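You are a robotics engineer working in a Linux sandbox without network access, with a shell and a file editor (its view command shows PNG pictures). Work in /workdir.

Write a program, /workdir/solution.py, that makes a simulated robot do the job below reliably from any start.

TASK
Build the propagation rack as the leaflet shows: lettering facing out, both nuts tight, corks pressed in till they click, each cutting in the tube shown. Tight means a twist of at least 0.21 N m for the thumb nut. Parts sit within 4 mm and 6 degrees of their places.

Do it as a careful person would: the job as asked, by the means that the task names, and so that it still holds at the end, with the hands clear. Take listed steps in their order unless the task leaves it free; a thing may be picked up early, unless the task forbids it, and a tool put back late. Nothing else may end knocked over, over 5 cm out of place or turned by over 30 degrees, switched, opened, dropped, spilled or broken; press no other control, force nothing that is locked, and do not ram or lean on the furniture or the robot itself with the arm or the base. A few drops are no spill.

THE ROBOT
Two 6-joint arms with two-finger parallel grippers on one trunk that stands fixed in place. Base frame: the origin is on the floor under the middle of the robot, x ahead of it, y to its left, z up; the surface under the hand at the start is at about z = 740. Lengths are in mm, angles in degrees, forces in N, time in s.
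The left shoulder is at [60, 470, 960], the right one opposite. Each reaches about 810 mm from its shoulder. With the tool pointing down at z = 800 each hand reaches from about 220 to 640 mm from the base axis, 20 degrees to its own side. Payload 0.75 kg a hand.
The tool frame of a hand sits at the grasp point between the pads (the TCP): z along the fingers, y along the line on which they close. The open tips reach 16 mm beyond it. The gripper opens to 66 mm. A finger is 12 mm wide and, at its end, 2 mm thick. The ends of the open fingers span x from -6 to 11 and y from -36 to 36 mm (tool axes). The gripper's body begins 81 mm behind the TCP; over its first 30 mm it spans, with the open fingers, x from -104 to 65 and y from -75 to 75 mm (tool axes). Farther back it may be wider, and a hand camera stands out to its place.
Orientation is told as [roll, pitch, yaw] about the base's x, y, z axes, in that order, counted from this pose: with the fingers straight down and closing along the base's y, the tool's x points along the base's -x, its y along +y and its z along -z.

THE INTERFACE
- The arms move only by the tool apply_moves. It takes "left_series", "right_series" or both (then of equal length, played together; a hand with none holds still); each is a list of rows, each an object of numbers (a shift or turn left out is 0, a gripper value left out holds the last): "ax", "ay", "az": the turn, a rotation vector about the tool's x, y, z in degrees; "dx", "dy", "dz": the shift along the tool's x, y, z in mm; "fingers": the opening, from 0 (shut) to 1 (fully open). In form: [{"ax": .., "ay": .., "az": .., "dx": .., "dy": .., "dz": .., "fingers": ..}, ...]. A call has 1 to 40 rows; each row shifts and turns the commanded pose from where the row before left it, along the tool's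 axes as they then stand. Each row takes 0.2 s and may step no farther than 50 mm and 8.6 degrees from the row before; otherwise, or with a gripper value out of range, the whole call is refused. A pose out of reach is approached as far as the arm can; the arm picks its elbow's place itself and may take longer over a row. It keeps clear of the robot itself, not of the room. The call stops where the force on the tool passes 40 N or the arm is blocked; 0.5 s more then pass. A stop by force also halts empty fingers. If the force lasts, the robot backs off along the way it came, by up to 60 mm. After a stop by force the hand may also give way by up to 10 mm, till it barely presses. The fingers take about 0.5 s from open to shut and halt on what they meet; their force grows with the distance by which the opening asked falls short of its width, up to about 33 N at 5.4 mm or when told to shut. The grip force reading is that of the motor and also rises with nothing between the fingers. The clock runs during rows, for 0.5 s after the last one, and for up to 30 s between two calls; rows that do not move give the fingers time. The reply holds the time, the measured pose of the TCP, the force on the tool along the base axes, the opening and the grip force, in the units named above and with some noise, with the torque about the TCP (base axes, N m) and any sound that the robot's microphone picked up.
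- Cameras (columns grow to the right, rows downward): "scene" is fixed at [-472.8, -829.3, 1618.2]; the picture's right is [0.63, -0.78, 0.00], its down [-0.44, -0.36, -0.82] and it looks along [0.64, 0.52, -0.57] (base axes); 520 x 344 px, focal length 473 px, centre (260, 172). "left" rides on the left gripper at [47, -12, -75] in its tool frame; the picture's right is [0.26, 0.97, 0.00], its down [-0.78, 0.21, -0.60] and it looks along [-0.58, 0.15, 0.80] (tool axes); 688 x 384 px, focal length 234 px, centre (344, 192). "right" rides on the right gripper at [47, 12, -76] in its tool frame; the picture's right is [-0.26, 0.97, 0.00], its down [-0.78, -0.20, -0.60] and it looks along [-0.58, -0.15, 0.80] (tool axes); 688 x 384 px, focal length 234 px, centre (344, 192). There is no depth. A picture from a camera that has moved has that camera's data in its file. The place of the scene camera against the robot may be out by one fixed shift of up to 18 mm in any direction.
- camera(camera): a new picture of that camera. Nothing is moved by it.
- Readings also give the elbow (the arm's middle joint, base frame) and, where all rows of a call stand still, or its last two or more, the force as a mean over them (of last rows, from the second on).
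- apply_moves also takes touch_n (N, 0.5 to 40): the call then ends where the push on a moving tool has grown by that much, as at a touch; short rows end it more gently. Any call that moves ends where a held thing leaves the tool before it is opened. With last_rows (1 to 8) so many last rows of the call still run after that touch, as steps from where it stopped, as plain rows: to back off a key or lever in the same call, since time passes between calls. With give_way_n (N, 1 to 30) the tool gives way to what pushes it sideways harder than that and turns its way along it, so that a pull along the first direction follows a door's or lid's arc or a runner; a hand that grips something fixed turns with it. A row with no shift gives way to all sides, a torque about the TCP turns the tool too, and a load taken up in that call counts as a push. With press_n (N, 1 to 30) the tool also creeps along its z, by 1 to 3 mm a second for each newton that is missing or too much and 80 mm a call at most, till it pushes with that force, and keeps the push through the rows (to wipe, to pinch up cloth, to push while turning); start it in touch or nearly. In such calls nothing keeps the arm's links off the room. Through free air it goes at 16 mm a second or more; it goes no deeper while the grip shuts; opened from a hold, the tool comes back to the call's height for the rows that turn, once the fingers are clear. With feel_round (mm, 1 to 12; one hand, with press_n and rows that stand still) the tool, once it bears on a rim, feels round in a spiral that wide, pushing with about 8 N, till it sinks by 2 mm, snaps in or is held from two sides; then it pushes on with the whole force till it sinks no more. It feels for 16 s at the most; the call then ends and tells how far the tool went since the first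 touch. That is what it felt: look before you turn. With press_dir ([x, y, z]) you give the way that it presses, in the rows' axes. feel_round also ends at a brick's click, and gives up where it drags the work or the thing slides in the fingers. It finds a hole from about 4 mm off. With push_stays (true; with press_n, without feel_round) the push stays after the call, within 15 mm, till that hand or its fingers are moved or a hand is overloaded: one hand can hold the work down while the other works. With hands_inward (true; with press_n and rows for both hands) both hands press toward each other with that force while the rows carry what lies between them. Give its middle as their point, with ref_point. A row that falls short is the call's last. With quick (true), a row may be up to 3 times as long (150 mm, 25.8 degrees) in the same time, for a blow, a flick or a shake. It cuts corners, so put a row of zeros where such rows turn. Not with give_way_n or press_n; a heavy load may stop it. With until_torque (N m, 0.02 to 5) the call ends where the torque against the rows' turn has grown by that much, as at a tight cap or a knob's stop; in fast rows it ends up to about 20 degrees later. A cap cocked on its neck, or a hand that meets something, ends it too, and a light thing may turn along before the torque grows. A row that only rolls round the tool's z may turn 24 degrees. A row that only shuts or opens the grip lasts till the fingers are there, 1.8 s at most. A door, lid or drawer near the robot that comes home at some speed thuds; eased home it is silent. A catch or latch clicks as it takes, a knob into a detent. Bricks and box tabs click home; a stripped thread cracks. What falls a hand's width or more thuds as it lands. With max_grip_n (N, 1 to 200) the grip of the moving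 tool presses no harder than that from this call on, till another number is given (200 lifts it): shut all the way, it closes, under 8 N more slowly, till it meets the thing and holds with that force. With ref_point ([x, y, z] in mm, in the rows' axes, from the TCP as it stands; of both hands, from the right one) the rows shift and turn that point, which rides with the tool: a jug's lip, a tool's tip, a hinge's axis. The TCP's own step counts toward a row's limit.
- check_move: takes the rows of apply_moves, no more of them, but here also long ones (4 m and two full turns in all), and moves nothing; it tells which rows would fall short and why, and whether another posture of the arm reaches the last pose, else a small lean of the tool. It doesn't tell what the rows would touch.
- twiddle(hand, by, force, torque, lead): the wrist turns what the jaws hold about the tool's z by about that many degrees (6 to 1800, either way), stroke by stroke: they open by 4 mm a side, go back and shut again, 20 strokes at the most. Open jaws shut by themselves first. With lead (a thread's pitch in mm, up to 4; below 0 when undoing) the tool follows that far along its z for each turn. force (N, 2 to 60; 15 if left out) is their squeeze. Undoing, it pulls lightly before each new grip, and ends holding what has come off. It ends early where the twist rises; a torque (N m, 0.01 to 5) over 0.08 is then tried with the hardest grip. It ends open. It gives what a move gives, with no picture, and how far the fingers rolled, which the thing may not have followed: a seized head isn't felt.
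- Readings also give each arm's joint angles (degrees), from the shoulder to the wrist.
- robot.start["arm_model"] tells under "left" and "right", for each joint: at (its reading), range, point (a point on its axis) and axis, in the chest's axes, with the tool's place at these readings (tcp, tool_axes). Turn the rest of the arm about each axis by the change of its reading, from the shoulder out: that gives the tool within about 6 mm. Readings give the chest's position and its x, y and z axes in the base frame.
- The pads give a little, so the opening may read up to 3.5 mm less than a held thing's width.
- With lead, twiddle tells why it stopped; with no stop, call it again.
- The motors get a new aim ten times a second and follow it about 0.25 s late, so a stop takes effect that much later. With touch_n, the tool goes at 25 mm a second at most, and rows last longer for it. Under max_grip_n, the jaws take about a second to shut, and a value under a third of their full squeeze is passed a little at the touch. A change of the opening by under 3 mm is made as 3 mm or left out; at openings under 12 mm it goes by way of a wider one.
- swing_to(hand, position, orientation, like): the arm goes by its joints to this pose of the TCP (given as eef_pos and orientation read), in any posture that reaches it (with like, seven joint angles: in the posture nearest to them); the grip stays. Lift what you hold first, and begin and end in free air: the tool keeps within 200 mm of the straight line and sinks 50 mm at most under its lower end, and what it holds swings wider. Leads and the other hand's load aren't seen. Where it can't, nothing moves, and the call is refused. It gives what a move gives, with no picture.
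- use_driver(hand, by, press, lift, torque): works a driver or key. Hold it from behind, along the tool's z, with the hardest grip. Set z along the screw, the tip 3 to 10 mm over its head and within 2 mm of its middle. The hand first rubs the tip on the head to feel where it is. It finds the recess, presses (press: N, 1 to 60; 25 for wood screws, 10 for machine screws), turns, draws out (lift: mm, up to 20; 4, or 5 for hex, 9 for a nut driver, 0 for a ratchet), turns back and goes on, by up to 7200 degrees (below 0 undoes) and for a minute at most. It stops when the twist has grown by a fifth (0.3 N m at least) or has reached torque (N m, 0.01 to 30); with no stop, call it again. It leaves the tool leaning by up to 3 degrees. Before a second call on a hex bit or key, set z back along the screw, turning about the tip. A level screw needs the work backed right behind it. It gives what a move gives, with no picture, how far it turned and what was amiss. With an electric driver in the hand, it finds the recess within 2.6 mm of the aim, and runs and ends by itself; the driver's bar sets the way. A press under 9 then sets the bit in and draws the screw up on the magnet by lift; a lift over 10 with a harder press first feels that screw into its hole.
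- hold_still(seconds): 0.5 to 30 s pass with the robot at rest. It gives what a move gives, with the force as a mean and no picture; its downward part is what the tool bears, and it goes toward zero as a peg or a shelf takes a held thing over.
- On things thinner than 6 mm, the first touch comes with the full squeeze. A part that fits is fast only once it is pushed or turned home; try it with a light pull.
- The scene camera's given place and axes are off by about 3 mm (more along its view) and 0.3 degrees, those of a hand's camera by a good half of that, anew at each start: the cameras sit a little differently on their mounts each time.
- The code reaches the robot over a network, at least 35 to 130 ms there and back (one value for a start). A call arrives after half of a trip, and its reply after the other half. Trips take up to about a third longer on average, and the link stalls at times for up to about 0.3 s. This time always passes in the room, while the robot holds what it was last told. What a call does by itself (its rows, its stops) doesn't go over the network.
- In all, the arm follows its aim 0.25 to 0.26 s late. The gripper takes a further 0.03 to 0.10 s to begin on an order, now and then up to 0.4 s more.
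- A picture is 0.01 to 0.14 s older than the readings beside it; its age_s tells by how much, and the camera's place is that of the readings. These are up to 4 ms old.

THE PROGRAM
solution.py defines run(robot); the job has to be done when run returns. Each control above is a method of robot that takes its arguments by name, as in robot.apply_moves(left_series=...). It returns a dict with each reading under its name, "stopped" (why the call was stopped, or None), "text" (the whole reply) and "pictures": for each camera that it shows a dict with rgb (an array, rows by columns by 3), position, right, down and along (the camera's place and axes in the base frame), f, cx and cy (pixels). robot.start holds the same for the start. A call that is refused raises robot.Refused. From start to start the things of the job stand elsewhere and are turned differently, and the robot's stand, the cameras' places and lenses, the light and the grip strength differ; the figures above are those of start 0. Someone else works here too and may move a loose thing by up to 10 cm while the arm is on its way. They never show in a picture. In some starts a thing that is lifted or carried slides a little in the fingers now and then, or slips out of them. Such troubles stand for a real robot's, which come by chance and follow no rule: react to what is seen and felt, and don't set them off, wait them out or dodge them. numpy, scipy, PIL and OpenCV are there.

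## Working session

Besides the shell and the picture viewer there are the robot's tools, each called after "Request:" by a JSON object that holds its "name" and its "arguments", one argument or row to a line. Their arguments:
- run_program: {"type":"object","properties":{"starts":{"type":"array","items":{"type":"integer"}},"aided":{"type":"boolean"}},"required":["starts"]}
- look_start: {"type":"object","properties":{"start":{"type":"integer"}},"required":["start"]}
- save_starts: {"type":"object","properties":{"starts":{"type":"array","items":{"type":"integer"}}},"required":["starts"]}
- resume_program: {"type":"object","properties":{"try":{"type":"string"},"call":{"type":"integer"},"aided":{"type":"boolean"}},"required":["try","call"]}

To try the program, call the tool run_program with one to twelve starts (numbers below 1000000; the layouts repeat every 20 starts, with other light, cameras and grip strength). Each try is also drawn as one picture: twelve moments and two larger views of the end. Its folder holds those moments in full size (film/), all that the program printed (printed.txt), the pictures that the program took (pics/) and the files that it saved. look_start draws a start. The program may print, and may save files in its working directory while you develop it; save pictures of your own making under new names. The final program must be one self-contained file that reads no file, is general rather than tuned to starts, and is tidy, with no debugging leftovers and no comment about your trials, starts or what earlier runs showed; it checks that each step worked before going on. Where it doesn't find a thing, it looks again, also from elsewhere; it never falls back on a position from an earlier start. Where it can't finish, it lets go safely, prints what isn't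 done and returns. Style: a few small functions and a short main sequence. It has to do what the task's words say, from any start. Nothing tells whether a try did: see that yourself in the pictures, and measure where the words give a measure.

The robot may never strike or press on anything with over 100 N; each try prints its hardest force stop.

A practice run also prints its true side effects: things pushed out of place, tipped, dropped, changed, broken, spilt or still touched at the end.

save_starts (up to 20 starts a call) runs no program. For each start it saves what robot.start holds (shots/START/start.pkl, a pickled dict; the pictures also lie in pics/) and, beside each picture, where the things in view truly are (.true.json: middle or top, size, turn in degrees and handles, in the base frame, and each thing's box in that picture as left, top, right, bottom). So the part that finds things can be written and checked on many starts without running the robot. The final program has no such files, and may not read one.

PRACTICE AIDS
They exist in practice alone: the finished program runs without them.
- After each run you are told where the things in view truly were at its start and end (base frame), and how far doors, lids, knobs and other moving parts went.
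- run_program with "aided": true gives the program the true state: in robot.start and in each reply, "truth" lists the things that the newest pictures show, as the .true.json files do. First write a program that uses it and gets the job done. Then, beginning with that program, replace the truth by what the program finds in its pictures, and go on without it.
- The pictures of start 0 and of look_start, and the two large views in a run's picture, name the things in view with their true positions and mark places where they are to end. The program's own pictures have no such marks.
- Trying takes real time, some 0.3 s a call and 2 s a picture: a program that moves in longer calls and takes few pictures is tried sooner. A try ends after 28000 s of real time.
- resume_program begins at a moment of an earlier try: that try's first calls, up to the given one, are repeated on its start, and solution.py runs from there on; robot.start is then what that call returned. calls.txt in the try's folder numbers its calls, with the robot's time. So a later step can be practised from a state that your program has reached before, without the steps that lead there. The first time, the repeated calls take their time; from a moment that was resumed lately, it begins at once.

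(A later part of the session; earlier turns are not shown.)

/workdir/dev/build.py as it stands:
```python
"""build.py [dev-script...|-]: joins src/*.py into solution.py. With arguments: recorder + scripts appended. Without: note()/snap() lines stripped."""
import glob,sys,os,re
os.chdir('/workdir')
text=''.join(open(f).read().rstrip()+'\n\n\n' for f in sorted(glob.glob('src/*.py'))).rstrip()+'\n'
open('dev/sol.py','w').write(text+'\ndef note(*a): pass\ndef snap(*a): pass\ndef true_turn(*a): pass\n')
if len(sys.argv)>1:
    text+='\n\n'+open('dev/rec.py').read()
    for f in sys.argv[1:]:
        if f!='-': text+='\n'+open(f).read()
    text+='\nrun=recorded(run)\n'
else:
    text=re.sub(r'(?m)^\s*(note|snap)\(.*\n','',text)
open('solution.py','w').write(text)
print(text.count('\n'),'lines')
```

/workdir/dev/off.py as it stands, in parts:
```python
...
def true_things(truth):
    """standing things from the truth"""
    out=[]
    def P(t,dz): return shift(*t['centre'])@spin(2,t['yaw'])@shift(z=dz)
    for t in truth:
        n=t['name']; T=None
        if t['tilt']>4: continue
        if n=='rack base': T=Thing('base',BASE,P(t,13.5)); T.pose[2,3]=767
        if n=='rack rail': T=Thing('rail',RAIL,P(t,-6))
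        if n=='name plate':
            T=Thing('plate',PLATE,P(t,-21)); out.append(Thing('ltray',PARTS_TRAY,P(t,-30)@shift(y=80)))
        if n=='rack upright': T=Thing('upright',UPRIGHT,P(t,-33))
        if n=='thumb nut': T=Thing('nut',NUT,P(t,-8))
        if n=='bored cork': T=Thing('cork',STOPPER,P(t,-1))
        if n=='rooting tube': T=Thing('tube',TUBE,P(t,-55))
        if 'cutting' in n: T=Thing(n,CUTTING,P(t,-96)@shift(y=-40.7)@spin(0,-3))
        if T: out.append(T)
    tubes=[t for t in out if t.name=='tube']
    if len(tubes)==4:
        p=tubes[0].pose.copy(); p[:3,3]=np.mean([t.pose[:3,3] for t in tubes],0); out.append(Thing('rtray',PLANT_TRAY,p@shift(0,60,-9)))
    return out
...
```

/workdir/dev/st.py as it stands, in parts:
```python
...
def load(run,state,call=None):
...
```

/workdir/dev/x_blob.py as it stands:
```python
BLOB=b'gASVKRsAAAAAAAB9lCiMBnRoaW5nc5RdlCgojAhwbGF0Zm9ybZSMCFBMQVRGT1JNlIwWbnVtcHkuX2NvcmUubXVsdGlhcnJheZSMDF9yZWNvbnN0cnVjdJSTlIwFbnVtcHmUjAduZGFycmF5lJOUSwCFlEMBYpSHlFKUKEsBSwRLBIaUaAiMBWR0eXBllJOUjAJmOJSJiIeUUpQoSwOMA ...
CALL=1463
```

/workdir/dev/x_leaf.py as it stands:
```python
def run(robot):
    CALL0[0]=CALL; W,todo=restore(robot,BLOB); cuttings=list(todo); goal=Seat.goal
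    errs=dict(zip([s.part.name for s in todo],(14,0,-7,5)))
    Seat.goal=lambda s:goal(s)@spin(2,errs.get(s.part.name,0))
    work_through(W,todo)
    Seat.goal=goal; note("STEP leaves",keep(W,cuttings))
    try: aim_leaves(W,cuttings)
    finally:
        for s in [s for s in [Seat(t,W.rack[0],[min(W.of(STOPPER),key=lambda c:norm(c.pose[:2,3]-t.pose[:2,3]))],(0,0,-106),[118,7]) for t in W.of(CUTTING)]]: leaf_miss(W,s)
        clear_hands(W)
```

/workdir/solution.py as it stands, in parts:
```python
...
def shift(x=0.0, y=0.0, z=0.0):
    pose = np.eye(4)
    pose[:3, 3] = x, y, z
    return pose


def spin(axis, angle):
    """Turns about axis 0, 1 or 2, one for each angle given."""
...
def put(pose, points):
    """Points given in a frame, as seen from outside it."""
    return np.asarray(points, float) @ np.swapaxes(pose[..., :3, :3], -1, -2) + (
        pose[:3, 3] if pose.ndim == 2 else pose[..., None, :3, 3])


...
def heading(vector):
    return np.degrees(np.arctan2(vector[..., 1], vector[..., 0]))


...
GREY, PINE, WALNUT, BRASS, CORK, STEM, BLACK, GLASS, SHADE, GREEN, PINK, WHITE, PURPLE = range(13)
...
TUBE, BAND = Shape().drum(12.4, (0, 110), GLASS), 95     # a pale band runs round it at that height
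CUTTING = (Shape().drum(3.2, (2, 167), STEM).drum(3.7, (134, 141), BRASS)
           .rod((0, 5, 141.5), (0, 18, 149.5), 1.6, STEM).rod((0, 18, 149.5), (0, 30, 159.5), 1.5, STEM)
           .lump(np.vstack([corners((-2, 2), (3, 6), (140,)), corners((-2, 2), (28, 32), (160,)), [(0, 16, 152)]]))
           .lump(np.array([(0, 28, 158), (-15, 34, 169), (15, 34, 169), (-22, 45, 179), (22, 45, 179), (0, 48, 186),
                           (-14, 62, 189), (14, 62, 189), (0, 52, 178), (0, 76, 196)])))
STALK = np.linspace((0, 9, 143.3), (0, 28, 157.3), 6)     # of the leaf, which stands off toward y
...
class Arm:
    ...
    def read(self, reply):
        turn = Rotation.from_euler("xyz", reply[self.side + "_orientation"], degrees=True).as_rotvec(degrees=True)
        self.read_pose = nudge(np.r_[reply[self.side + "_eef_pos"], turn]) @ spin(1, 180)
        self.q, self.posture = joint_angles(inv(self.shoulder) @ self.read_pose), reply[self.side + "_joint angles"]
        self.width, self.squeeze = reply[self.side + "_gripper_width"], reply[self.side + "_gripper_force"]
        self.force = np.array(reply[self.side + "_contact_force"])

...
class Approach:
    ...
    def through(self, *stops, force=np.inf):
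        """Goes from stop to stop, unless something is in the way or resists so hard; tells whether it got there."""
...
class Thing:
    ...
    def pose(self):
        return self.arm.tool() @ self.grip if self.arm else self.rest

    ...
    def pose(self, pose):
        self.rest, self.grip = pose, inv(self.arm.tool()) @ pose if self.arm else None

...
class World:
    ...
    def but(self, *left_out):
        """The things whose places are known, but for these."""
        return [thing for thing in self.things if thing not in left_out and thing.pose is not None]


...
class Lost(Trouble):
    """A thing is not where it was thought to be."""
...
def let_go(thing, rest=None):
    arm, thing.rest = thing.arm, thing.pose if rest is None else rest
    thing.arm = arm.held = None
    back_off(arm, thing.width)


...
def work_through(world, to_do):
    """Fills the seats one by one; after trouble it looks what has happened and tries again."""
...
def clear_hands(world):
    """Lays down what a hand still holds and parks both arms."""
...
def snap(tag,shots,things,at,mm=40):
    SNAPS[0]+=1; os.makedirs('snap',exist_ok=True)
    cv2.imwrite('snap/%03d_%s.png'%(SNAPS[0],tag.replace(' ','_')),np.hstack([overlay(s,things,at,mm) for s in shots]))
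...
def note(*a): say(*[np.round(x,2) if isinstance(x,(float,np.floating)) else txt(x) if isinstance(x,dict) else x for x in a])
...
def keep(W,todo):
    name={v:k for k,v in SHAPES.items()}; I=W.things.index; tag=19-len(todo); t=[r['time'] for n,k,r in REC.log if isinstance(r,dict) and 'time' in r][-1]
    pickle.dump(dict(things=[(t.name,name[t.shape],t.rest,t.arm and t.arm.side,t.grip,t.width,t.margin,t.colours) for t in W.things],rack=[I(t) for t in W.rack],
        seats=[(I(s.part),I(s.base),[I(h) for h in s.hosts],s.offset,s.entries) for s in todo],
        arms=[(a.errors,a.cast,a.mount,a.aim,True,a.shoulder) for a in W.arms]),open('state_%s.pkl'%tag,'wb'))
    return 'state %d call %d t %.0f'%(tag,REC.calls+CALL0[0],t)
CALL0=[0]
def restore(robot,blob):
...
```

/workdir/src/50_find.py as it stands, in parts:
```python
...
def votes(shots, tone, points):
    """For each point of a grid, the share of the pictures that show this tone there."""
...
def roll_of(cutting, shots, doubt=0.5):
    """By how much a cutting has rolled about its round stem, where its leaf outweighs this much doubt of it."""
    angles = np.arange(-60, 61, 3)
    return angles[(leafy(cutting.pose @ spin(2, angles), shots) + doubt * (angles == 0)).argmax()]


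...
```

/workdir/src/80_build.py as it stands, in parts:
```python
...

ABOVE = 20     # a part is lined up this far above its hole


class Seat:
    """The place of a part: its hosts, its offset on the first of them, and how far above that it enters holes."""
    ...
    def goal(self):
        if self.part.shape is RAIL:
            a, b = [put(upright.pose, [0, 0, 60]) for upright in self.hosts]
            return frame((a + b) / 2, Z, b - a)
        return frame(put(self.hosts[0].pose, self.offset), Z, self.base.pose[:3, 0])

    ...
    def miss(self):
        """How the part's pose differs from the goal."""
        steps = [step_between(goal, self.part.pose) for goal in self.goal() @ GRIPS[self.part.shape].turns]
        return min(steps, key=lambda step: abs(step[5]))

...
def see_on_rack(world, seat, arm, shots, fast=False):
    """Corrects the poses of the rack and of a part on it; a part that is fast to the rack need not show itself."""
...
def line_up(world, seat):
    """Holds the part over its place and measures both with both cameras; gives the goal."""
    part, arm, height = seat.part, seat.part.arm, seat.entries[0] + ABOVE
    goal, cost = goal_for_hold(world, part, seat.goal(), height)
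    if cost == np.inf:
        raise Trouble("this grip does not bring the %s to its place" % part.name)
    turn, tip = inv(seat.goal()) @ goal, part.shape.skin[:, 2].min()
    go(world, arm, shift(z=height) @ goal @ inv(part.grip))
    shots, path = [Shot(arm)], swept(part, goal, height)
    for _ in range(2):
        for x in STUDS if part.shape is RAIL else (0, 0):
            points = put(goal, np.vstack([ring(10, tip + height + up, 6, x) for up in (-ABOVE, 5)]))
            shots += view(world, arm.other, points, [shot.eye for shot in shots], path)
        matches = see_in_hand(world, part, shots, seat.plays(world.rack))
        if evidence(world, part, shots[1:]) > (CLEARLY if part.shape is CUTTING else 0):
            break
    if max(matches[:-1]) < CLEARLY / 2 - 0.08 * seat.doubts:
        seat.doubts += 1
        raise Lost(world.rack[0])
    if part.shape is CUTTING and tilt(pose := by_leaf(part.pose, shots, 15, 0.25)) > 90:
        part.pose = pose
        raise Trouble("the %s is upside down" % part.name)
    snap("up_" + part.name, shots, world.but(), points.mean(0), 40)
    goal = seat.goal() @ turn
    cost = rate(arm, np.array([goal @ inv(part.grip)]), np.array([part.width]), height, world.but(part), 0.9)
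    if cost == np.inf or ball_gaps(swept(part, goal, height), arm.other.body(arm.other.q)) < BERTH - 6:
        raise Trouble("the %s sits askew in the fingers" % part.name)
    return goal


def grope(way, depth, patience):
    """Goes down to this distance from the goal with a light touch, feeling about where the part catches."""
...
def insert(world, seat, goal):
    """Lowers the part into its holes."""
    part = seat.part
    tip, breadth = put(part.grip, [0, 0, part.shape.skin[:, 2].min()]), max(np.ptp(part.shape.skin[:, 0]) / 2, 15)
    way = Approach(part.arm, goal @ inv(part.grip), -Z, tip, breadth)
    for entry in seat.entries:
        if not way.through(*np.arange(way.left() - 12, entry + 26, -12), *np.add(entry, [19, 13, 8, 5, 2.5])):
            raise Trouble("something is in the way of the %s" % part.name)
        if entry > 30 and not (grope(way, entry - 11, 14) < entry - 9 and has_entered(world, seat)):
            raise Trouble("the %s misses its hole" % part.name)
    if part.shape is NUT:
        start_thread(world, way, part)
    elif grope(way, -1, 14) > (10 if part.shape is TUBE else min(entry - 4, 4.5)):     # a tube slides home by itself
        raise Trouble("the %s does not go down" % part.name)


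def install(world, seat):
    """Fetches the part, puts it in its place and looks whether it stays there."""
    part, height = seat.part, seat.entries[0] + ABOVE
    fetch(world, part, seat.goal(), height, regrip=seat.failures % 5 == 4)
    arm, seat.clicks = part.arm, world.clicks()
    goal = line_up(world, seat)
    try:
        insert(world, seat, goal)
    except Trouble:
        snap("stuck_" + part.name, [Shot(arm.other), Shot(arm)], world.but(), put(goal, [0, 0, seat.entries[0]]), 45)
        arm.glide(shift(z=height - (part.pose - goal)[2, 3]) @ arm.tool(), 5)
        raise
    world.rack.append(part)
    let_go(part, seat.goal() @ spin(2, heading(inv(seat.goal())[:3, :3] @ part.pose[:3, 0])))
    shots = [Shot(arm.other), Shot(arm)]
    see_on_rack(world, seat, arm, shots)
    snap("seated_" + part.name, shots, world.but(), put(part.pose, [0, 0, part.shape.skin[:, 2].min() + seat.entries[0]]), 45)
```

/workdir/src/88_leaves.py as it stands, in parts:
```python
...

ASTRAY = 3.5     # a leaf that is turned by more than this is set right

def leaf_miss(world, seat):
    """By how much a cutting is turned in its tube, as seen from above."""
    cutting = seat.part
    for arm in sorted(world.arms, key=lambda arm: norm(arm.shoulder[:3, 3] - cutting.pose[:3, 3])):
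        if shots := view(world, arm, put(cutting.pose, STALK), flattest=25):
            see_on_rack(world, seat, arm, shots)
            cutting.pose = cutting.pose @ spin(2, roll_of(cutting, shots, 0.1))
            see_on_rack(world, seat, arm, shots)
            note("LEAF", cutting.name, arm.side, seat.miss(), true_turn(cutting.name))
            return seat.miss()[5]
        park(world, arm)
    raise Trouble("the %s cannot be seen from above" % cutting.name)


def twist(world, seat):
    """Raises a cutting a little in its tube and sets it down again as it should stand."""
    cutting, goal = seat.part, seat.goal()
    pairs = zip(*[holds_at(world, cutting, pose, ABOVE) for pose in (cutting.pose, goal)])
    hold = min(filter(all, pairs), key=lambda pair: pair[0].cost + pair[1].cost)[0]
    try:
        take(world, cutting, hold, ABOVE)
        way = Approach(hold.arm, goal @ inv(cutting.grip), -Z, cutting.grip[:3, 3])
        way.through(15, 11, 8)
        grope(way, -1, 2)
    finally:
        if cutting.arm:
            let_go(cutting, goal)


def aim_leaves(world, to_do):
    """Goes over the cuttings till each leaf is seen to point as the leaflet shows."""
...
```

```bash
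cd /workdir; python3 - <<'E'
import pickle
L=pickle.load(open('/workdir/runs/055_start1002/rec.pkl','rb'))
last={}
for i,(n,k,r) in enumerate(L):
    if isinstance(r,dict) and r.get('truth'):
        for t in r['truth']:
            if ('cutting' in t['name'] and t['centre'][2]<870 and t['centre'][1]>-150) or 'tube' in t['name'] or 'cork' in t['name']:
                key=t['name'] if 'cutting' in t['name'] else t['name']+str(round(t['centre'][1]/56))
                v=(t['centre'],t['yaw'],t['tilt'],t['foot_top_z'])
                if last.get(key)!=v: print(i,n,round(r.get('time',0)),key,v); last[key]=v
E
```

```text
0 start 2609 rooting tube2 ([567.0, 106.0, 806.0], 144.0, 0, [751.0, 861.0])
0 start 2609 rooting tube1 ([545.0, 50.0, 806.0], 24.0, 0, [751.0, 861.0])
0 start 2609 rooting tube0 ([523.0, -6.0, 806.0], 23.0, 0, [751.0, 861.0])
0 start 2609 rooting tube-1 ([501.0, -62.0, 806.0], -112.0, 0, [751.0, 861.0])
0 start 2609 bored cork2 ([567.0, 106.0, 862.0], -22.0, 0, [851.0, 873.0])
4 camera 0 bored cork1 ([545.0, 50.0, 862.0], 42.0, 0, [851.0, 873.0])
57 apply_moves 2743 green cutting ([603.0, 102.0, 867.0], -98.0, 0, [768.0, 965.0])
58 apply_moves 2744 green cutting ([603.0, 102.0, 866.0], -98.0, 0, [768.0, 965.0])
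59 apply_moves 2745 green cutting ([603.0, 101.0, 864.0], -98.0, 0, [766.0, 963.0])
60 apply_moves 2747 green cutting ([603.0, 101.0, 861.0], -98.0, 0, [763.0, 959.0])
61 apply_moves 2749 rooting tube2 ([568.0, 106.0, 806.0], 144.0, 0, [751.0, 861.0])
61 apply_moves 2749 green cutting ([604.0, 103.0, 859.0], -98.0, 0, [761.0, 957.0])
61 apply_moves 2749 bored cork2 ([568.0, 106.0, 862.0], -22.0, 0, [851.0, 873.0])
62 apply_moves 2750 rooting tube2 ([567.0, 106.0, 806.0], 144.0, 0, [751.0, 861.0])
62 apply_moves 2750 green cutting ([604.0, 102.0, 855.0], -98.0, 0, [757.0, 953.0])
62 apply_moves 2750 bored cork2 ([567.0, 106.0, 862.0], -22.0, 0, [851.0, 873.0])
63 apply_moves 2752 green cutting ([604.0, 102.0, 854.0], -98.0, 0, [756.0, 952.0])
65 apply_moves 2755 rooting tube2 ([568.0, 106.0, 806.0], 144.0, 0, [751.0, 861.0])
65 apply_moves 2755 green cutting ([604.0, 101.0, 851.0], -98.0, 5, [750.0, 952.0])
65 apply_moves 2755 bored cork2 ([568.0, 106.0, 862.0], -22.0, 0, [851.0, 873.0])
116 apply_moves 2848 rooting tube1 ([544.0, 51.0, 806.0], 24.0, 1, [751.0, 861.0])
117 apply_moves 2850 rooting tube1 ([545.0, 50.0, 806.0], 24.0, 0, [751.0, 861.0])
120 apply_moves 2856 green cutting ([604.0, 101.0, 851.0], -98.0, 4, [750.0, 952.0])
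121 apply_moves 2857 pink cutting ([576.0, 36.0, 866.0], -116.0, 1, [767.0, 964.0])
122 apply_moves 2859 pink cutting ([576.0, 36.0, 861.0], -116.0, 1, [763.0, 960.0])
123 apply_moves 2860 pink cutting ([576.0, 35.0, 858.0], -116.0, 1, [759.0, 956.0])
124 apply_moves 2862 rooting tube1 ([545.0, 51.0, 806.0], 24.0, 0, [751.0, 861.0])
124 apply_moves 2862 pink cutting ([576.0, 37.0, 855.0], -116.0, 0, [756.0, 953.0])
125 apply_moves 2863 rooting tube1 ([545.0, 51.0, 806.0], 24.0, 1, [751.0, 861.0])
125 apply_moves 2863 pink cutting ([576.0, 37.0, 854.0], -116.0, 0, [756.0, 953.0])
126 apply_moves 2865 pink cutting ([576.0, 37.0, 854.0], -116.0, 0, [756.0, 952.0])
127 apply_moves 2866 rooting tube1 ([545.0, 51.0, 806.0], 24.0, 0, [751.0, 861.0])
128 apply_moves 2867 green cutting ([604.0, 100.0, 851.0], -98.0, 4, [750.0, 952.0])
129 apply_moves 2869 rooting tube1 ([545.0, 50.0, 806.0], 24.0, 0, [751.0, 861.0])
129 apply_moves 2869 pink cutting ([577.0, 36.0, 854.0], -117.0, 0, [755.0, 952.0])
130 apply_moves 2870 pink cutting ([577.0, 36.0, 854.0], -117.0, 1, [755.0, 952.0])
131 apply_moves 2872 pink cutting ([577.0, 36.0, 854.0], -117.0, 0, [755.0, 952.0])
132 apply_moves 2873 rooting tube1 ([545.0, 51.0, 806.0], 24.0, 1, [751.0, 861.0])
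132 apply_moves 2873 pink cutting ([576.0, 37.0, 854.0], -116.0, 0, [756.0, 952.0])
133 apply_moves 2875 pink cutting ([575.0, 37.0, 854.0], -116.0, 1, [756.0, 953.0])
134 apply_moves 2876 pink cutting ([576.0, 37.0, 854.0], -116.0, 1, [756.0, 953.0])
135 apply_moves 2878 rooting tube1 ([545.0, 50.0, 806.0], 24.0, 0, [751.0, 861.0])
135 apply_moves 2878 pink cutting ([578.0, 35.0, 853.0], -118.0, 1, [754.0, 952.0])
136 apply_moves 2880 green cutting ([604.0, 100.0, 851.0], -98.0, 5, [750.0, 952.0])
136 apply_moves 2880 rooting tube1 ([545.0, 50.0, 806.0], 24.0, 1, [751.0, 861.0])
136 apply_moves 2880 pink cutting ([578.0, 33.0, 853.0], -120.0, 2, [753.0, 952.0])
137 apply_moves 2882 rooting tube2 ([568.0, 105.0, 806.0], 144.0, 1, [751.0, 861.0])
137 apply_moves 2882 green cutting ([605.0, 100.0, 851.0], -99.0, 5, [749.0, 952.0])
137 apply_moves 2882 rooting tube1 ([546.0, 50.0, 806.0], 24.0, 1, [751.0, 861.0])
137 apply_moves 2882 pink cutting ([579.0, 32.0, 852.0], -121.0, 3, [752.0, 952.0])
137 apply_moves 2882 bored cork2 ([570.0, 105.0, 862.0], -22.0, 1, [851.0, 874.0])
138 apply_moves 2884 rooting tube2 ([568.0, 106.0, 806.0], 144.0, 1, [751.0, 861.0])
138 apply_moves 2884 green cutting ([604.0, 100.0, 851.0], -99.0, 5, [750.0, 952.0])
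138 apply_moves 2884 rooting tube1 ([545.0, 50.0, 806.0], 24.0, 1, [751.0, 861.0])
138 apply_moves 2884 pink cutting ([579.0, 31.0, 852.0], -121.0, 3, [752.0, 952.0])
138 apply_moves 2884 bored cork2 ([569.0, 105.0, 862.0], -22.0, 1, [851.0, 873.0])
139 apply_moves 2886 rooting tube2 ([568.0, 106.0, 806.0], 144.0, 0, [751.0, 861.0])
139 apply_moves 2886 pink cutting ([578.0, 31.0, 852.0], -120.0, 3, [752.0, 952.0])
139 apply_moves 2886 bored cork2 ([568.0, 106.0, 862.0], -22.0, 0, [851.0, 873.0])
140 apply_moves 2888 pink cutting ([578.0, 32.0, 853.0], -120.0, 2, [753.0, 952.0])
141 apply_moves 2889 rooting tube1 ([545.0, 50.0, 806.0], 24.0, 0, [751.0, 861.0])
141 apply_moves 2889 pink cutting ([576.0, 34.0, 853.0], -119.0, 1, [755.0, 952.0])
142 apply_moves 2891 pink cutting ([576.0, 34.0, 854.0], -119.0, 1, [755.0, 952.0])
143 apply_moves 2893 pink cutting ([576.0, 34.0, 853.0], -119.0, 1, [755.0, 952.0])
144 apply_moves 2894 pink cutting ([577.0, 34.0, 853.0], -120.0, 1, [755.0, 952.0])
145 apply_moves 2896 rooting tube1 ([545.0, 50.0, 806.0], 24.0, 1, [751.0, 861.0])
145 apply_moves 2896 pink cutting ([577.0, 33.0, 853.0], -120.0, 1, [754.0, 952.0])
146 apply_moves 2898 rooting tube1 ([545.0, 50.0, 806.0], 24.0, 0, [751.0, 861.0])
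146 apply_moves 2898 pink cutting ([576.0, 34.0, 854.0], -119.0, 1, [755.0, 952.0])
147 apply_moves 2899 pink cutting ([576.0, 34.0, 854.0], -119.0, 0, [755.0, 952.0])
148 apply_moves 2901 pink cutting ([575.0, 35.0, 854.0], -119.0, 0, [756.0, 952.0])
150 apply_moves 2904 pink cutting ([575.0, 34.0, 854.0], -119.0, 0, [756.0, 952.0])
152 apply_moves 2907 pink cutting ([578.0, 33.0, 852.0], -117.0, 4, [751.0, 952.0])
153 apply_moves 2909 rooting tube1 ([545.0, 49.0, 806.0], 24.0, 1, [751.0, 861.0])
153 apply_moves 2909 pink cutting ([573.0, 26.0, 851.0], -129.0, 5, [749.0, 952.0])
199 apply_moves 2999 rooting tube0 ([522.0, -6.0, 806.0], 23.0, 0, [751.0, 861.0])
201 apply_moves 3002 rooting tube0 ([523.0, -6.0, 806.0], 23.0, 0, [751.0, 861.0])
202 apply_moves 3003 rooting tube0 ([522.0, -6.0, 806.0], 23.0, 0, [751.0, 861.0])
207 apply_moves 3007 rooting tube0 ([523.0, -6.0, 806.0], 23.0, 0, [751.0, 861.0])
214 apply_moves 3019 rooting tube0 ([522.0, -6.0, 806.0], 23.0, 0, [751.0, 861.0])
215 apply_moves 3021 green cutting ([604.0, 100.0, 851.0], -99.0, 4, [750.0, 952.0])
215 apply_moves 3021 rooting tube0 ([523.0, -6.0, 806.0], 23.0, 0, [751.0, 861.0])
215 apply_moves 3021 white cutting ([553.0, -22.0, 869.0], -119.0, 0, [771.0, 967.0])
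216 apply_moves 3022 white cutting ([554.0, -23.0, 867.0], -120.0, 0, [769.0, 965.0])
217 apply_moves 3024 white cutting ([554.0, -24.0, 862.0], -120.0, 0, [764.0, 960.0])
218 apply_moves 3025 white cutting ([554.0, -24.0, 860.0], -120.0, 0, [761.0, 958.0])
219 apply_moves 3027 white cutting ([554.0, -24.0, 856.0], -120.0, 0, [758.0, 954.0])
220 apply_moves 3028 white cutting ([554.0, -23.0, 854.0], -120.0, 0, [756.0, 953.0])
221 apply_moves 3029 white cutting ([554.0, -23.0, 854.0], -119.0, 0, [756.0, 953.0])
222 apply_moves 3031 white cutting ([555.0, -22.0, 854.0], -119.0, 0, [756.0, 952.0])
223 apply_moves 3032 white cutting ([555.0, -23.0, 851.0], -117.0, 5, [750.0, 952.0])
224 apply_moves 3035 rooting tube0 ([523.0, -6.0, 806.0], 23.0, 1, [751.0, 861.0])
224 apply_moves 3035 white cutting ([556.0, -24.0, 851.0], -118.0, 5, [750.0, 952.0])
282 apply_moves 3148 purple cutting ([534.0, -75.0, 869.0], -108.0, 0, [771.0, 968.0])
283 apply_moves 3150 purple cutting ([535.0, -73.0, 868.0], -108.0, 1, [770.0, 967.0])
284 apply_moves 3151 purple cutting ([535.0, -73.0, 865.0], -108.0, 1, [767.0, 964.0])
285 apply_moves 3152 purple cutting ([535.0, -74.0, 860.0], -108.0, 1, [762.0, 958.0])
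286 apply_moves 3154 purple cutting ([534.0, -74.0, 857.0], -108.0, 1, [759.0, 955.0])
287 apply_moves 3155 purple cutting ([534.0, -74.0, 854.0], -108.0, 0, [756.0, 953.0])
288 apply_moves 3156 rooting tube-1 ([502.0, -62.0, 806.0], -112.0, 0, [751.0, 861.0])
288 apply_moves 3156 purple cutting ([536.0, -74.0, 851.0], -109.0, 5, [750.0, 952.0])
315 apply_moves 3205 rooting tube2 ([567.0, 106.0, 806.0], 144.0, 2, [751.0, 861.0])
315 apply_moves 3205 green cutting ([604.0, 101.0, 852.0], -97.0, 5, [750.0, 953.0])
315 apply_moves 3205 bored cork2 ([568.0, 105.0, 862.0], -23.0, 2, [851.0, 874.0])
316 apply_moves 3207 rooting tube2 ([566.0, 106.0, 806.0], 144.0, 0, [751.0, 861.0])
316 apply_moves 3207 green cutting ([604.0, 102.0, 869.0], -96.0, 5, [767.0, 970.0])
316 apply_moves 3207 bored cork2 ([566.0, 106.0, 862.0], -23.0, 0, [851.0, 873.0])
317 swing_to 3208 rooting tube2 ([567.0, 106.0, 806.0], 145.0, 1, [751.0, 862.0])
317 swing_to 3208 bored cork2 ([568.0, 105.0, 862.0], -22.0, 1, [851.0, 874.0])
318 apply_moves 3210 rooting tube2 ([567.0, 106.0, 806.0], 145.0, 1, [751.0, 861.0])
318 apply_moves 3210 green cutting ([602.0, 92.0, 869.0], -110.0, 1, [771.0, 968.0])
319 apply_moves 3211 green cutting ([602.0, 92.0, 866.0], -110.0, 1, [768.0, 965.0])
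320 apply_moves 3212 green cutting ([601.0, 92.0, 863.0], -110.0, 1, [764.0, 961.0])
321 apply_moves 3214 green cutting ([602.0, 92.0, 859.0], -110.0, 1, [760.0, 958.0])
322 apply_moves 3215 rooting tube2 ([567.0, 106.0, 806.0], 145.0, 1, [751.0, 862.0])
322 apply_moves 3215 green cutting ([603.0, 92.0, 856.0], -110.0, 1, [757.0, 954.0])
323 apply_moves 3217 rooting tube2 ([567.0, 106.0, 806.0], 145.0, 2, [751.0, 862.0])
323 apply_moves 3217 green cutting ([603.0, 92.0, 855.0], -110.0, 1, [756.0, 953.0])
323 apply_moves 3217 white cutting ([556.0, -24.0, 851.0], -118.0, 5, [749.0, 952.0])
323 apply_moves 3217 rooting tube-1 ([502.0, -62.0, 806.0], -112.0, 1, [751.0, 861.0])
323 apply_moves 3217 bored cork2 ([568.0, 104.0, 862.0], -22.0, 2, [851.0, 874.0])
324 apply_moves 3218 rooting tube2 ([567.0, 105.0, 806.0], 145.0, 2, [751.0, 862.0])
324 apply_moves 3218 green cutting ([603.0, 91.0, 854.0], -110.0, 1, [756.0, 953.0])
324 apply_moves 3218 pink cutting ([574.0, 25.0, 851.0], -130.0, 6, [749.0, 952.0])
324 apply_moves 3218 purple cutting ([537.0, -75.0, 851.0], -109.0, 5, [750.0, 952.0])
324 apply_moves 3218 bored cork2 ([569.0, 104.0, 862.0], -22.0, 2, [851.0, 874.0])
325 apply_moves 3220 rooting tube2 ([567.0, 106.0, 806.0], 144.0, 2, [751.0, 862.0])
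325 apply_moves 3220 green cutting ([602.0, 93.0, 850.0], -110.0, 6, [749.0, 952.0])
325 apply_moves 3220 pink cutting ([573.0, 26.0, 851.0], -130.0, 5, [749.0, 952.0])
325 apply_moves 3220 rooting tube-1 ([502.0, -62.0, 806.0], -112.0, 0, [751.0, 861.0])
325 apply_moves 3220 purple cutting ([536.0, -74.0, 851.0], -109.0, 5, [750.0, 952.0])
325 apply_moves 3220 bored cork2 ([569.0, 105.0, 862.0], -22.0, 2, [851.0, 874.0])
348 apply_moves 3260 pink cutting ([573.0, 26.0, 851.0], -129.0, 5, [749.0, 952.0])
348 apply_moves 3260 bored cork2 ([568.0, 105.0, 862.0], -22.0, 2, [851.0, 874.0])
349 apply_moves 3262 rooting tube1 ([544.0, 51.0, 806.0], 26.0, 0, [751.0, 861.0])
349 apply_moves 3262 pink cutting ([572.0, 26.0, 867.0], -130.0, 5, [766.0, 969.0])
350 swing_to 3263 rooting tube1 ([545.0, 50.0, 806.0], 28.0, 2, [751.0, 862.0])
351 apply_moves 3265 rooting tube1 ([544.0, 50.0, 806.0], 28.0, 0, [751.0, 861.0])
351 apply_moves 3265 pink cutting ([578.0, 36.0, 867.0], -112.0, 2, [768.0, 966.0])
352 apply_moves 3266 pink cutting ([578.0, 36.0, 865.0], -112.0, 2, [766.0, 964.0])
353 apply_moves 3268 rooting tube1 ([545.0, 50.0, 806.0], 28.0, 1, [751.0, 861.0])
353 apply_moves 3268 pink cutting ([580.0, 35.0, 865.0], -112.0, 2, [766.0, 964.0])
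354 apply_moves 3269 rooting tube1 ([545.0, 49.0, 806.0], 30.0, 1, [751.0, 862.0])
354 apply_moves 3269 pink cutting ([580.0, 34.0, 863.0], -112.0, 1, [764.0, 962.0])
355 apply_moves 3270 pink cutting ([579.0, 34.0, 860.0], -112.0, 1, [761.0, 959.0])
356 apply_moves 3272 pink cutting ([579.0, 34.0, 856.0], -112.0, 1, [758.0, 955.0])
357 apply_moves 3273 rooting tube1 ([544.0, 50.0, 806.0], 30.0, 0, [751.0, 861.0])
357 apply_moves 3273 pink cutting ([579.0, 35.0, 855.0], -112.0, 1, [756.0, 953.0])
358 apply_moves 3275 rooting tube1 ([545.0, 49.0, 806.0], 30.0, 1, [751.0, 861.0])
358 apply_moves 3275 pink cutting ([579.0, 34.0, 854.0], -112.0, 1, [756.0, 953.0])
359 apply_moves 3276 rooting tube1 ([544.0, 50.0, 806.0], 30.0, 1, [751.0, 861.0])
359 apply_moves 3276 pink cutting ([579.0, 35.0, 854.0], -112.0, 1, [756.0, 953.0])
360 apply_moves 3277 rooting tube1 ([545.0, 49.0, 806.0], 30.0, 1, [751.0, 862.0])
360 apply_moves 3277 pink cutting ([580.0, 36.0, 850.0], -112.0, 6, [749.0, 952.0])
383 apply_moves 3316 rooting tube2 ([567.0, 106.0, 806.0], 144.0, 1, [751.0, 861.0])
383 apply_moves 3316 rooting tube0 ([523.0, -6.0, 806.0], 25.0, 1, [751.0, 861.0])
383 apply_moves 3316 white cutting ([556.0, -22.0, 851.0], -116.0, 5, [749.0, 952.0])
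384 apply_moves 3318 rooting tube0 ([522.0, -5.0, 806.0], 28.0, 0, [751.0, 861.0])
384 apply_moves 3318 white cutting ([555.0, -21.0, 866.0], -115.0, 5, [765.0, 967.0])
384 apply_moves 3318 bored cork2 ([568.0, 105.0, 862.0], -22.0, 1, [851.0, 874.0])
385 swing_to 3319 rooting tube0 ([522.0, -5.0, 806.0], 30.0, 0, [751.0, 861.0])
385 swing_to 3319 white cutting ([556.0, -18.0, 868.0], -107.0, 1, [770.0, 967.0])
386 apply_moves 3321 white cutting ([555.0, -15.0, 864.0], -107.0, 1, [766.0, 963.0])
387 apply_moves 3322 white cutting ([557.0, -15.0, 864.0], -107.0, 1, [765.0, 963.0])
388 apply_moves 3323 green cutting ([602.0, 93.0, 850.0], -109.0, 6, [749.0, 952.0])
388 apply_moves 3323 rooting tube0 ([522.0, -6.0, 806.0], 30.0, 1, [751.0, 861.0])
388 apply_moves 3323 white cutting ([558.0, -19.0, 864.0], -107.0, 1, [765.0, 963.0])
389 apply_moves 3325 white cutting ([557.0, -18.0, 861.0], -107.0, 1, [762.0, 960.0])
390 apply_moves 3326 white cutting ([558.0, -18.0, 860.0], -107.0, 1, [761.0, 959.0])
391 apply_moves 3328 white cutting ([558.0, -18.0, 859.0], -107.0, 1, [760.0, 959.0])
392 apply_moves 3329 pink cutting ([580.0, 36.0, 850.0], -111.0, 6, [749.0, 952.0])
392 apply_moves 3329 rooting tube0 ([522.0, -5.0, 806.0], 30.0, 0, [751.0, 861.0])
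392 apply_moves 3329 white cutting ([558.0, -17.0, 857.0], -106.0, 2, [757.0, 956.0])
393 apply_moves 3330 rooting tube0 ([522.0, -6.0, 806.0], 30.0, 0, [751.0, 861.0])
393 apply_moves 3330 white cutting ([558.0, -17.0, 856.0], -106.0, 2, [757.0, 955.0])
394 apply_moves 3332 rooting tube0 ([522.0, -5.0, 806.0], 30.0, 0, [751.0, 861.0])
394 apply_moves 3332 white cutting ([557.0, -17.0, 855.0], -106.0, 1, [756.0, 955.0])
394 apply_moves 3332 rooting tube-1 ([502.0, -62.0, 806.0], -111.0, 0, [751.0, 861.0])
394 apply_moves 3332 purple cutting ([536.0, -74.0, 851.0], -108.0, 5, [750.0, 952.0])
395 apply_moves 3333 rooting tube0 ([523.0, -6.0, 806.0], 30.0, 2, [751.0, 862.0])
395 apply_moves 3333 white cutting ([559.0, -17.0, 850.0], -106.0, 6, [748.0, 952.0])
410 camera 0 bored cork1 ([546.0, 49.0, 862.0], 49.0, 1, [851.0, 874.0])
```

```bash
cd /workdir; ls -l --time-style=full-iso runs/055_start1002/{solution.py,rec.pkl,state_15.pkl,film.png} | cut -c30-; python3 - <<'E'
def sub(f,a,b):
    s=open(f).read(); assert s.count(a)==1,(f,a,s.count(a)); open(f,'w').write(s.replace(a,b))
import shutil; shutil.copy('keep/src_053/50_find.py','src/50_find.py')
sub('src/80_build.py','''ABOVE = 20     # a part is lined up this far above its hole
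''','''ABOVE = 20     # a part is lined up this far above its hole
LEANING = shift(z=100) @ spin(0, -5) @ shift(z=-100)     # how a cutting comes to rest in its tube, drawn by its leaf
AGAINST_LEAF = spin(0, 1.2)     # a cutting is set in so, lest the loose tube end up leaning the same way
''')
sub('src/80_build.py','''    goal = seat.goal() @ turn
''','''    goal = seat.goal() @ (AGAINST_LEAF if part.shape is CUTTING else turn)
''')
sub('src/80_build.py','''    elif grope(way, -1, 14) > (10 if part.shape is TUBE else min(entry - 4, 4.5)):     # a tube slides home by itself
        raise''','''    elif grope(way, 4 if part.shape is CUTTING else -1, 14) > (10 if slides_home else min(entry - 4, 4.5)):
        raise''')
sub('src/80_build.py','''    """Lowers the part into its holes."""
    part = seat.part
''','''    """Lowers the part into its holes."""
    part, slides_home = seat.part, seat.part.shape in (TUBE, CUTTING)
''')
sub('src/80_build.py','''    let_go(part, seat.goal() @ spin(2, heading(inv(seat.goal())[:3, :3] @ part.pose[:3, 0])))
''','''    turn = spin(2, heading(inv(seat.goal())[:3, :3] @ part.pose[:3, 0]))
    let_go(part, seat.goal() @ (LEANING if part.shape is CUTTING else turn))
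''')
sub('src/88_leaves.py','''            see_on_rack(world, seat, arm, shots)
            cutting.pose = cutting.pose @ spin(2, roll_of(cutting, shots, 0.1))
            see_on_rack''','''            cutting.pose = seat.goal() @ LEANING
            see_on_rack(world, seat, arm, shots, True)
            poses = cutting.pose @ spin(2, np.arange(-34, 35, 2))
            scores = votes(shots, STEM, put(poses, STALK)).mean(1)
            note("  stalk", scores.max(), 2 * scores.argmax() - 34)
            if scores.max() < 0.5:
                raise Lost(cutting)
            cutting.pose = poses[ndimage.uniform_filter1d(scores, 3).argmax()]
            see_on_rack''')
sub('src/88_leaves.py','''            return seat.miss()[5]''','''            snap("leaf_" + cutting.name, shots, world.but(), put(cutting.pose, STALK[3]), 45)
            return seat.miss()[5]''')
sub('src/88_leaves.py','ASTRAY = 3.5','ASTRAY = 3.8')
sub('src/88_leaves.py','goal @ inv(cutting.grip), -Z','goal @ AGAINST_LEAF @ inv(cutting.grip), -Z')
sub('src/88_leaves.py','''        way.through(15, 11, 8)
        grope(way, -1, 2)
''','''        way.through(15, 11, 8, 5, 3)
''')
sub('src/88_leaves.py','let_go(cutting, goal)','let_go(cutting, goal @ LEANING)')
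open('dev/x_leaf.py','w').write('''def run(robot):
    CALL0[0]=CALL; W,todo=restore(robot,BLOB); cuttings=list(todo); goal=Seat.goal
    errs=dict(zip([s.part.name for s in todo],(14,0,-7,0)))
    Seat.goal=lambda s:goal(s)@spin(2,errs.get(s.part.name,0))
    work_through(W,todo)
    Seat.goal=goal; note("STEP leaves",keep(W,cuttings))
    try: aim_leaves(W,cuttings)
    finally: clear_hands(W)
''')
open('dev/t_lean.py','w').write('''"""t_lean.py RUN...: true turn and tilt of the cuttings and tubes at each picture after a change."""
import pickle,sys,glob
for run in sum([sorted(glob.glob('/workdir/runs/%s*'%a)) for a in sys.argv[1:]],[]):
    L=pickle.load(open(run+'/rec.pkl','rb')); last={}; base=None; print(run)
    for i,(n,k,r) in enumerate(L):
        if isinstance(r,dict) and r.get('truth'):
            for t in r['truth']:
                if t['name']=='rack base': base=t['yaw']
                if 'cutting' in t['name'] and 848<t['centre'][2]<856 and n!='apply_moves':
                    v=(round((t['yaw']-base+180)%360-180),t['tilt'])
                    if last.setdefault(t['name'],[0])[-1]!=v: last[t['name']].append(v)
    for k,v in last.items(): print('  ',k,v[1:])
''')
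E
python3 dev/build.py dev/x_blob.py dev/x_leaf.py
```

```text
390 1970-01-01 00:00:00.000000000 +0000 runs/055_start1002/film.png
499 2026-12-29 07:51:27.728044475 +0000 runs/055_start1002/rec.pkl
807 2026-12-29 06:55:15.007551263 +0000 runs/055_start1002/solution.py
109 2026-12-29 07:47:26.608032948 +0000 runs/055_start1002/state_15.pkl
2414 lines
```

Request:
{"name": "resume_program", "arguments": {
  "try": "053_start1002",
  "call": 1463,
  "aided": true
}}

```text
start 1002: the program ran to its end; ended at 3351 s after 413 calls; force stops 0; side effects: none; picture: runs/056_start1002/film.png
truly, at the start (base frame, mm): rack base middle [522.0, 26.0, 753.0], turned -111.0 degrees; rack rail middle [355.0, 28.0, 746.0], turned -85.0 degrees; name plate middle [385.0, 355.0, 770.0], turned -90.0 degrees; rack upright middle [545.0, 405.0, 798.0], turned -90.0 degrees; rack upright middle [545.0, 305.0, 798.0], turned -90.0 degrees; rooting tube middle [420.0, -216.0, 804.0], turned -90.0 degrees; green cutting middle [540.0, -328.0, 845.0], turned -90.0 degrees; rooting tube middle [420.0, -272.0, 804.0], turned -90.0 degrees; pink cutting middle [540.0, -216.0, 845.0], turned -90.0 degrees; rooting tube middle [420.0, -328.0, 804.0], turned -90.0 degrees; white cutting middle [540.0, -384.0, 845.0], turned -90.0 degrees; rooting tube middle [420.0, -384.0, 804.0], turned -90.0 degrees; purple cutting middle [269.0, -284.0, 742.0], turned 27.0 degrees; thumb nut middle [488.0, 400.0, 757.0], turned -90.0 degrees; thumb nut middle [488.0, 310.0, 757.0], turned -90.0 degrees; bored cork middle [435.0, 436.0, 760.0], turned -90.0 degrees
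truly, at the end (base frame, mm): rack base middle [523.0, 27.0, 753.0], turned -112.0 degrees; rack rail middle [533.0, 22.0, 833.0], turned -111.0 degrees; name plate middle [490.0, 40.0, 772.0], turned -112.0 degrees; rack upright middle [587.0, 157.0, 800.0], turned -111.0 degrees; rack upright middle [481.0, -113.0, 800.0], turned -114.0 degrees; rooting tube middle [567.0, 106.0, 806.0], turned 142.0 degrees; green cutting middle [602.0, 93.0, 851.0], turned -109.0 degrees; rooting tube middle [545.0, 50.0, 806.0], turned 24.0 degrees; pink cutting middle [579.0, 36.0, 851.0], turned -113.0 degrees; rooting tube middle [523.0, -6.0, 806.0], turned 32.0 degrees; white cutting middle [559.0, -18.0, 850.0], turned -109.0 degrees; rooting tube middle [502.0, -63.0, 806.0], turned -111.0 degrees; purple cutting middle [535.0, -77.0, 851.0], turned -113.0 degrees; thumb nut middle [587.0, 157.0, 847.0], turned 92.0 degrees; thumb nut middle [481.0, -113.0, 847.0], turned 131.0 degrees; bored cork middle [568.0, 105.0, 862.0], turned -25.0 degrees
```

```bash
cd /workdir; grep -a "^LEAF\|^TROUBLE\|^STEP\|^take\|Lost\|Error\|stalk" runs/056_start1002/out.txt | sed "s/'rack base': //; s/'rack rail': //" | cut -c1-170; python3 dev/t_lean.py 056
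```

```text
STEP green cutting state 15 call 1463 t 2609
take green cutting right lean 72.53 width 6.4 roll 0
STEP pink cutting state 16 call 1533 t 2757
take pink cutting right lean 60.22 width 6.4 roll 0
STEP white cutting state 17 call 1595 t 2866
take white cutting right lean 44.44 width 6.4 roll 0
STEP purple cutting state 18 call 1659 t 2984
take purple cutting right lean 53.43 width 6.4 roll 0
TROUBLE purple cutting something is in the way of the purple cutting 
STEP leaves state 15 call 1765 t 3159
  stalk 0.84 8
LEAF green cutting left [ 1.54 -8.87  0.03 -5.23 -0.58 11.02] true {(-112.0, 0), (-111.0, 0), 'green cutting': (-100.0, 5)}
take green cutting left lean 24.73 width 6.4 roll 0
  stalk 0.82 0
LEAF pink cutting left [-3.05 -8.93  0.59 -5.25  1.39 -0.98] true {(-112.0, 0), (-111.0, 0), 'pink cutting': (-113.0, 5)}
  stalk 0.83 -8
LEAF white cutting left [ -1.5  -10.3    0.65  -5.83   0.58  -8.11] true {(-112.0, 0), (-111.0, 0), 'white cutting': (-119.0, 5)}
take white cutting left lean 38.85 width 6.4 roll 0
  stalk 0.84 0
LEAF purple cutting right [ 1.14 -9.78  0.33 -5.84 -0.26 -1.53] true {(-112.0, 0), (-111.0, 0), 'purple cutting': (-113.0, 5)}
  stalk 0.84 0
LEAF green cutting left [ 0.4  -8.97  0.74 -5.49  0.18  2.24] true {(-112.0, 0), (-111.0, 0), 'green cutting': (-110.0, 6)}
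  stalk 0.84 2
LEAF white cutting right [ 0.02 -8.27  0.58 -5.45  0.7   6.64] true {(-112.0, 0), (-111.0, 0), 'white cutting': (-105.0, 6)}
take white cutting left lean 39.6 width 6.4 roll 0
  stalk 0.84 0
LEAF white cutting right [-2.09 -9.53  0.31 -6.22  1.37  1.92] true {(-112.0, 0), (-111.0, 0), 'white cutting': (-109.0, 6)}
/workdir/runs/056_start1002
   green cutting [(11, 5), (12, 5), (2, 6), (2, 5), (3, 5)]
   pink cutting [(-1, 5)]
   white cutting [(-7, 5), (7, 6), (3, 6)]
   purple cutting [(-1, 5)]
```

```bash
cd /workdir; ls -l --time-style=full-iso runs/056_start1002/{solution.py,rec.pkl,state_15.pkl,state_16.pkl} | cut -c30-; tail -1 runs/056_start1002/out.txt; grep -a -B14 "^TROUBLE" runs/056_start1002/out.txt | cut -c1-150; python3 - <<'E'
import pickle
L=pickle.load(open('/workdir/runs/056_start1002/rec.pkl','rb'))
last={}
for i,(n,k,r) in enumerate(L):
    if isinstance(r,dict) and r.get('truth'):
        row=[]
        for t in r['truth']:
            if ('cutting' in t['name'] and t['centre'][2]<875 and t['centre'][1]>-150) or 'tube' in t['name']:
                key=t['name'][:3] if 'cutting' in t['name'] else 't'+str(round(t['centre'][1]/56))
                v=(*map(int,t['centre']),int(t['yaw']),t['tilt']) if 'cutting' in t['name'] else t['tilt']
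                if last.get(key)!=v: row.append('%s %s'%(key,v)); last[key]=v
        if row: print(i,n[:5],'F' if 'fingers' in str(k) else '',*row)
E
```

```text
270 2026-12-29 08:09:40.372096710 +0000 runs/056_start1002/rec.pkl
391 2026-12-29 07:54:26.270334280 +0000 runs/056_start1002/solution.py
109 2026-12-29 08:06:23.084831595 +0000 runs/056_start1002/state_15.pkl
024 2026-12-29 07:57:25.870143254 +0000 runs/056_start1002/state_16.pkl
cpu 52.7 calls 413
    stop 106.96 [-0.05  0.23  1.29] 0.15
    stop 104.25 [0.31 0.69 1.9 ] 0.15
  worked 106.15 0
  together 
     base [-2.   -0.14  0.5   0.06 -0.01 -0.  ]
     rail [ 0.01 -0.05 -0.05 -0.   -0.06  0.  ]
     cork [-0.06  0.09 -0.11 -0.04  0.03  0.  ]
     purple cutting [ 0.28 -0.76  0.1   0.05 -2.36 -0.04]
     shot [ 0.77 -1.33  0.25  0.05  0.07 -0.1 ] [0.32 0.38 0.26 0.19]
  slid? [ 0.09  0.01 -0.55  0.42 -0.89 -0.61] 0.59
  entered [  2.15   6.56 105.35   3.57  -0.06  -0.15] 0.19
    stop 93.75 [-0.16  0.77  1.86] 0.36
    stop 81.75 [1.01 0.   0.87] 0.06
    stop 69.75 [ 5.73  1.59 11.68] -0.27
TROUBLE purple cutting something is in the way of the purple cutting 
0 start  t2 0 t1 0 t0 0 t-1 0
52 apply  t2 1
53 apply  t2 0
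54 apply  gre (601, 100, 868, -99, 1)
55 apply  t2 1 gre (600, 102, 866, -99, 1)
56 apply  gre (600, 103, 867, -99, 1)
57 apply  gre (601, 102, 867, -99, 1)
58 apply  gre (601, 102, 866, -99, 1)
59 apply  gre (601, 102, 865, -99, 1)
62 apply  gre (601, 102, 864, -99, 1)
63 apply  gre (601, 101, 863, -99, 1)
64 apply  gre (601, 100, 859, -100, 1)
65 apply F t2 0 gre (604, 98, 851, -101, 5)
66 apply  gre (604, 99, 851, -101, 5)
119 apply  gre (603, 99, 851, -101, 5)
122 apply  t1 1 pin (575, 39, 870, -112, 2)
123 apply  pin (575, 39, 868, -112, 2)
124 apply  t1 0 pin (576, 37, 864, -112, 2)
125 apply  pin (576, 37, 860, -113, 2)
126 apply  pin (576, 37, 857, -113, 2)
127 apply F pin (578, 36, 853, -112, 2)
128 apply  t1 1 pin (579, 36, 851, -113, 5)
184 apply  t0 1
185 apply  t0 0 whi (553, -20, 873, -115, 2)
186 apply  whi (553, -20, 867, -116, 1)
187 apply  whi (553, -21, 864, -116, 1)
188 apply  whi (553, -21, 862, -116, 1)
189 apply  whi (554, -21, 858, -116, 1)
190 apply  whi (554, -20, 855, -115, 1)
191 apply F whi (556, -22, 853, -116, 2)
192 apply  t0 1 whi (555, -24, 851, -119, 5)
236 apply  gre (603, 99, 851, -100, 5)
238 apply  t-1 1
246 apply  t-1 2
251 apply  t-1 0
292 apply  t-1 1 pur (531, -76, 871, -116, 3)
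293 apply  pur (531, -77, 868, -116, 3)
294 apply  pur (530, -77, 865, -116, 3)
295 apply  pur (531, -77, 862, -116, 3)
296 apply  pur (531, -77, 857, -116, 3)
297 apply F pur (535, -77, 851, -113, 5)
324 apply F t2 1 gre (603, 100, 851, -98, 4)
325 apply  t2 0 gre (602, 102, 868, -98, 4)
326 swing  gre (599, 94, 871, -109, 2)
327 apply  t2 1 gre (597, 94, 867, -110, 2)
328 apply  t2 0 gre (598, 94, 866, -110, 2)
329 apply  gre (600, 93, 866, -110, 2)
330 apply  gre (600, 94, 862, -109, 2)
331 apply  gre (600, 94, 860, -109, 2)
332 apply F t2 2 gre (602, 93, 850, -110, 6)
358 apply F whi (556, -22, 851, -116, 5)
359 apply  t0 0 whi (557, -19, 866, -115, 5)
360 swing  whi (554, -17, 868, -107, 2)
361 apply  t0 1 whi (553, -15, 864, -107, 2)
362 apply  t0 0
363 apply  whi (555, -18, 866, -108, 2)
364 apply  whi (555, -18, 866, -107, 3)
365 apply  whi (555, -18, 862, -108, 2)
366 apply F t0 2 whi (559, -16, 850, -105, 6)
397 apply F pin (580, 35, 851, -113, 5) whi (560, -16, 851, -104, 6) pur (536, -77, 851, -113, 5)
398 apply  t2 1 gre (602, 93, 851, -110, 5) pin (579, 36, 851, -113, 5) t0 1 whi (560, -13, 867, -103, 6) pur (535, -77, 851, -113, 5)
399 swing  t0 0 whi (553, -17, 869, -109, 0)
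400 apply  whi (553, -17, 867, -110, 1)
402 apply  whi (553, -18, 866, -110, 1)
403 apply  gre (602, 93, 851, -109, 5) whi (553, -19, 862, -110, 1)
404 apply  whi (555, -16, 861, -109, 1)
405 apply F t0 2 whi (559, -18, 850, -109, 6)
```

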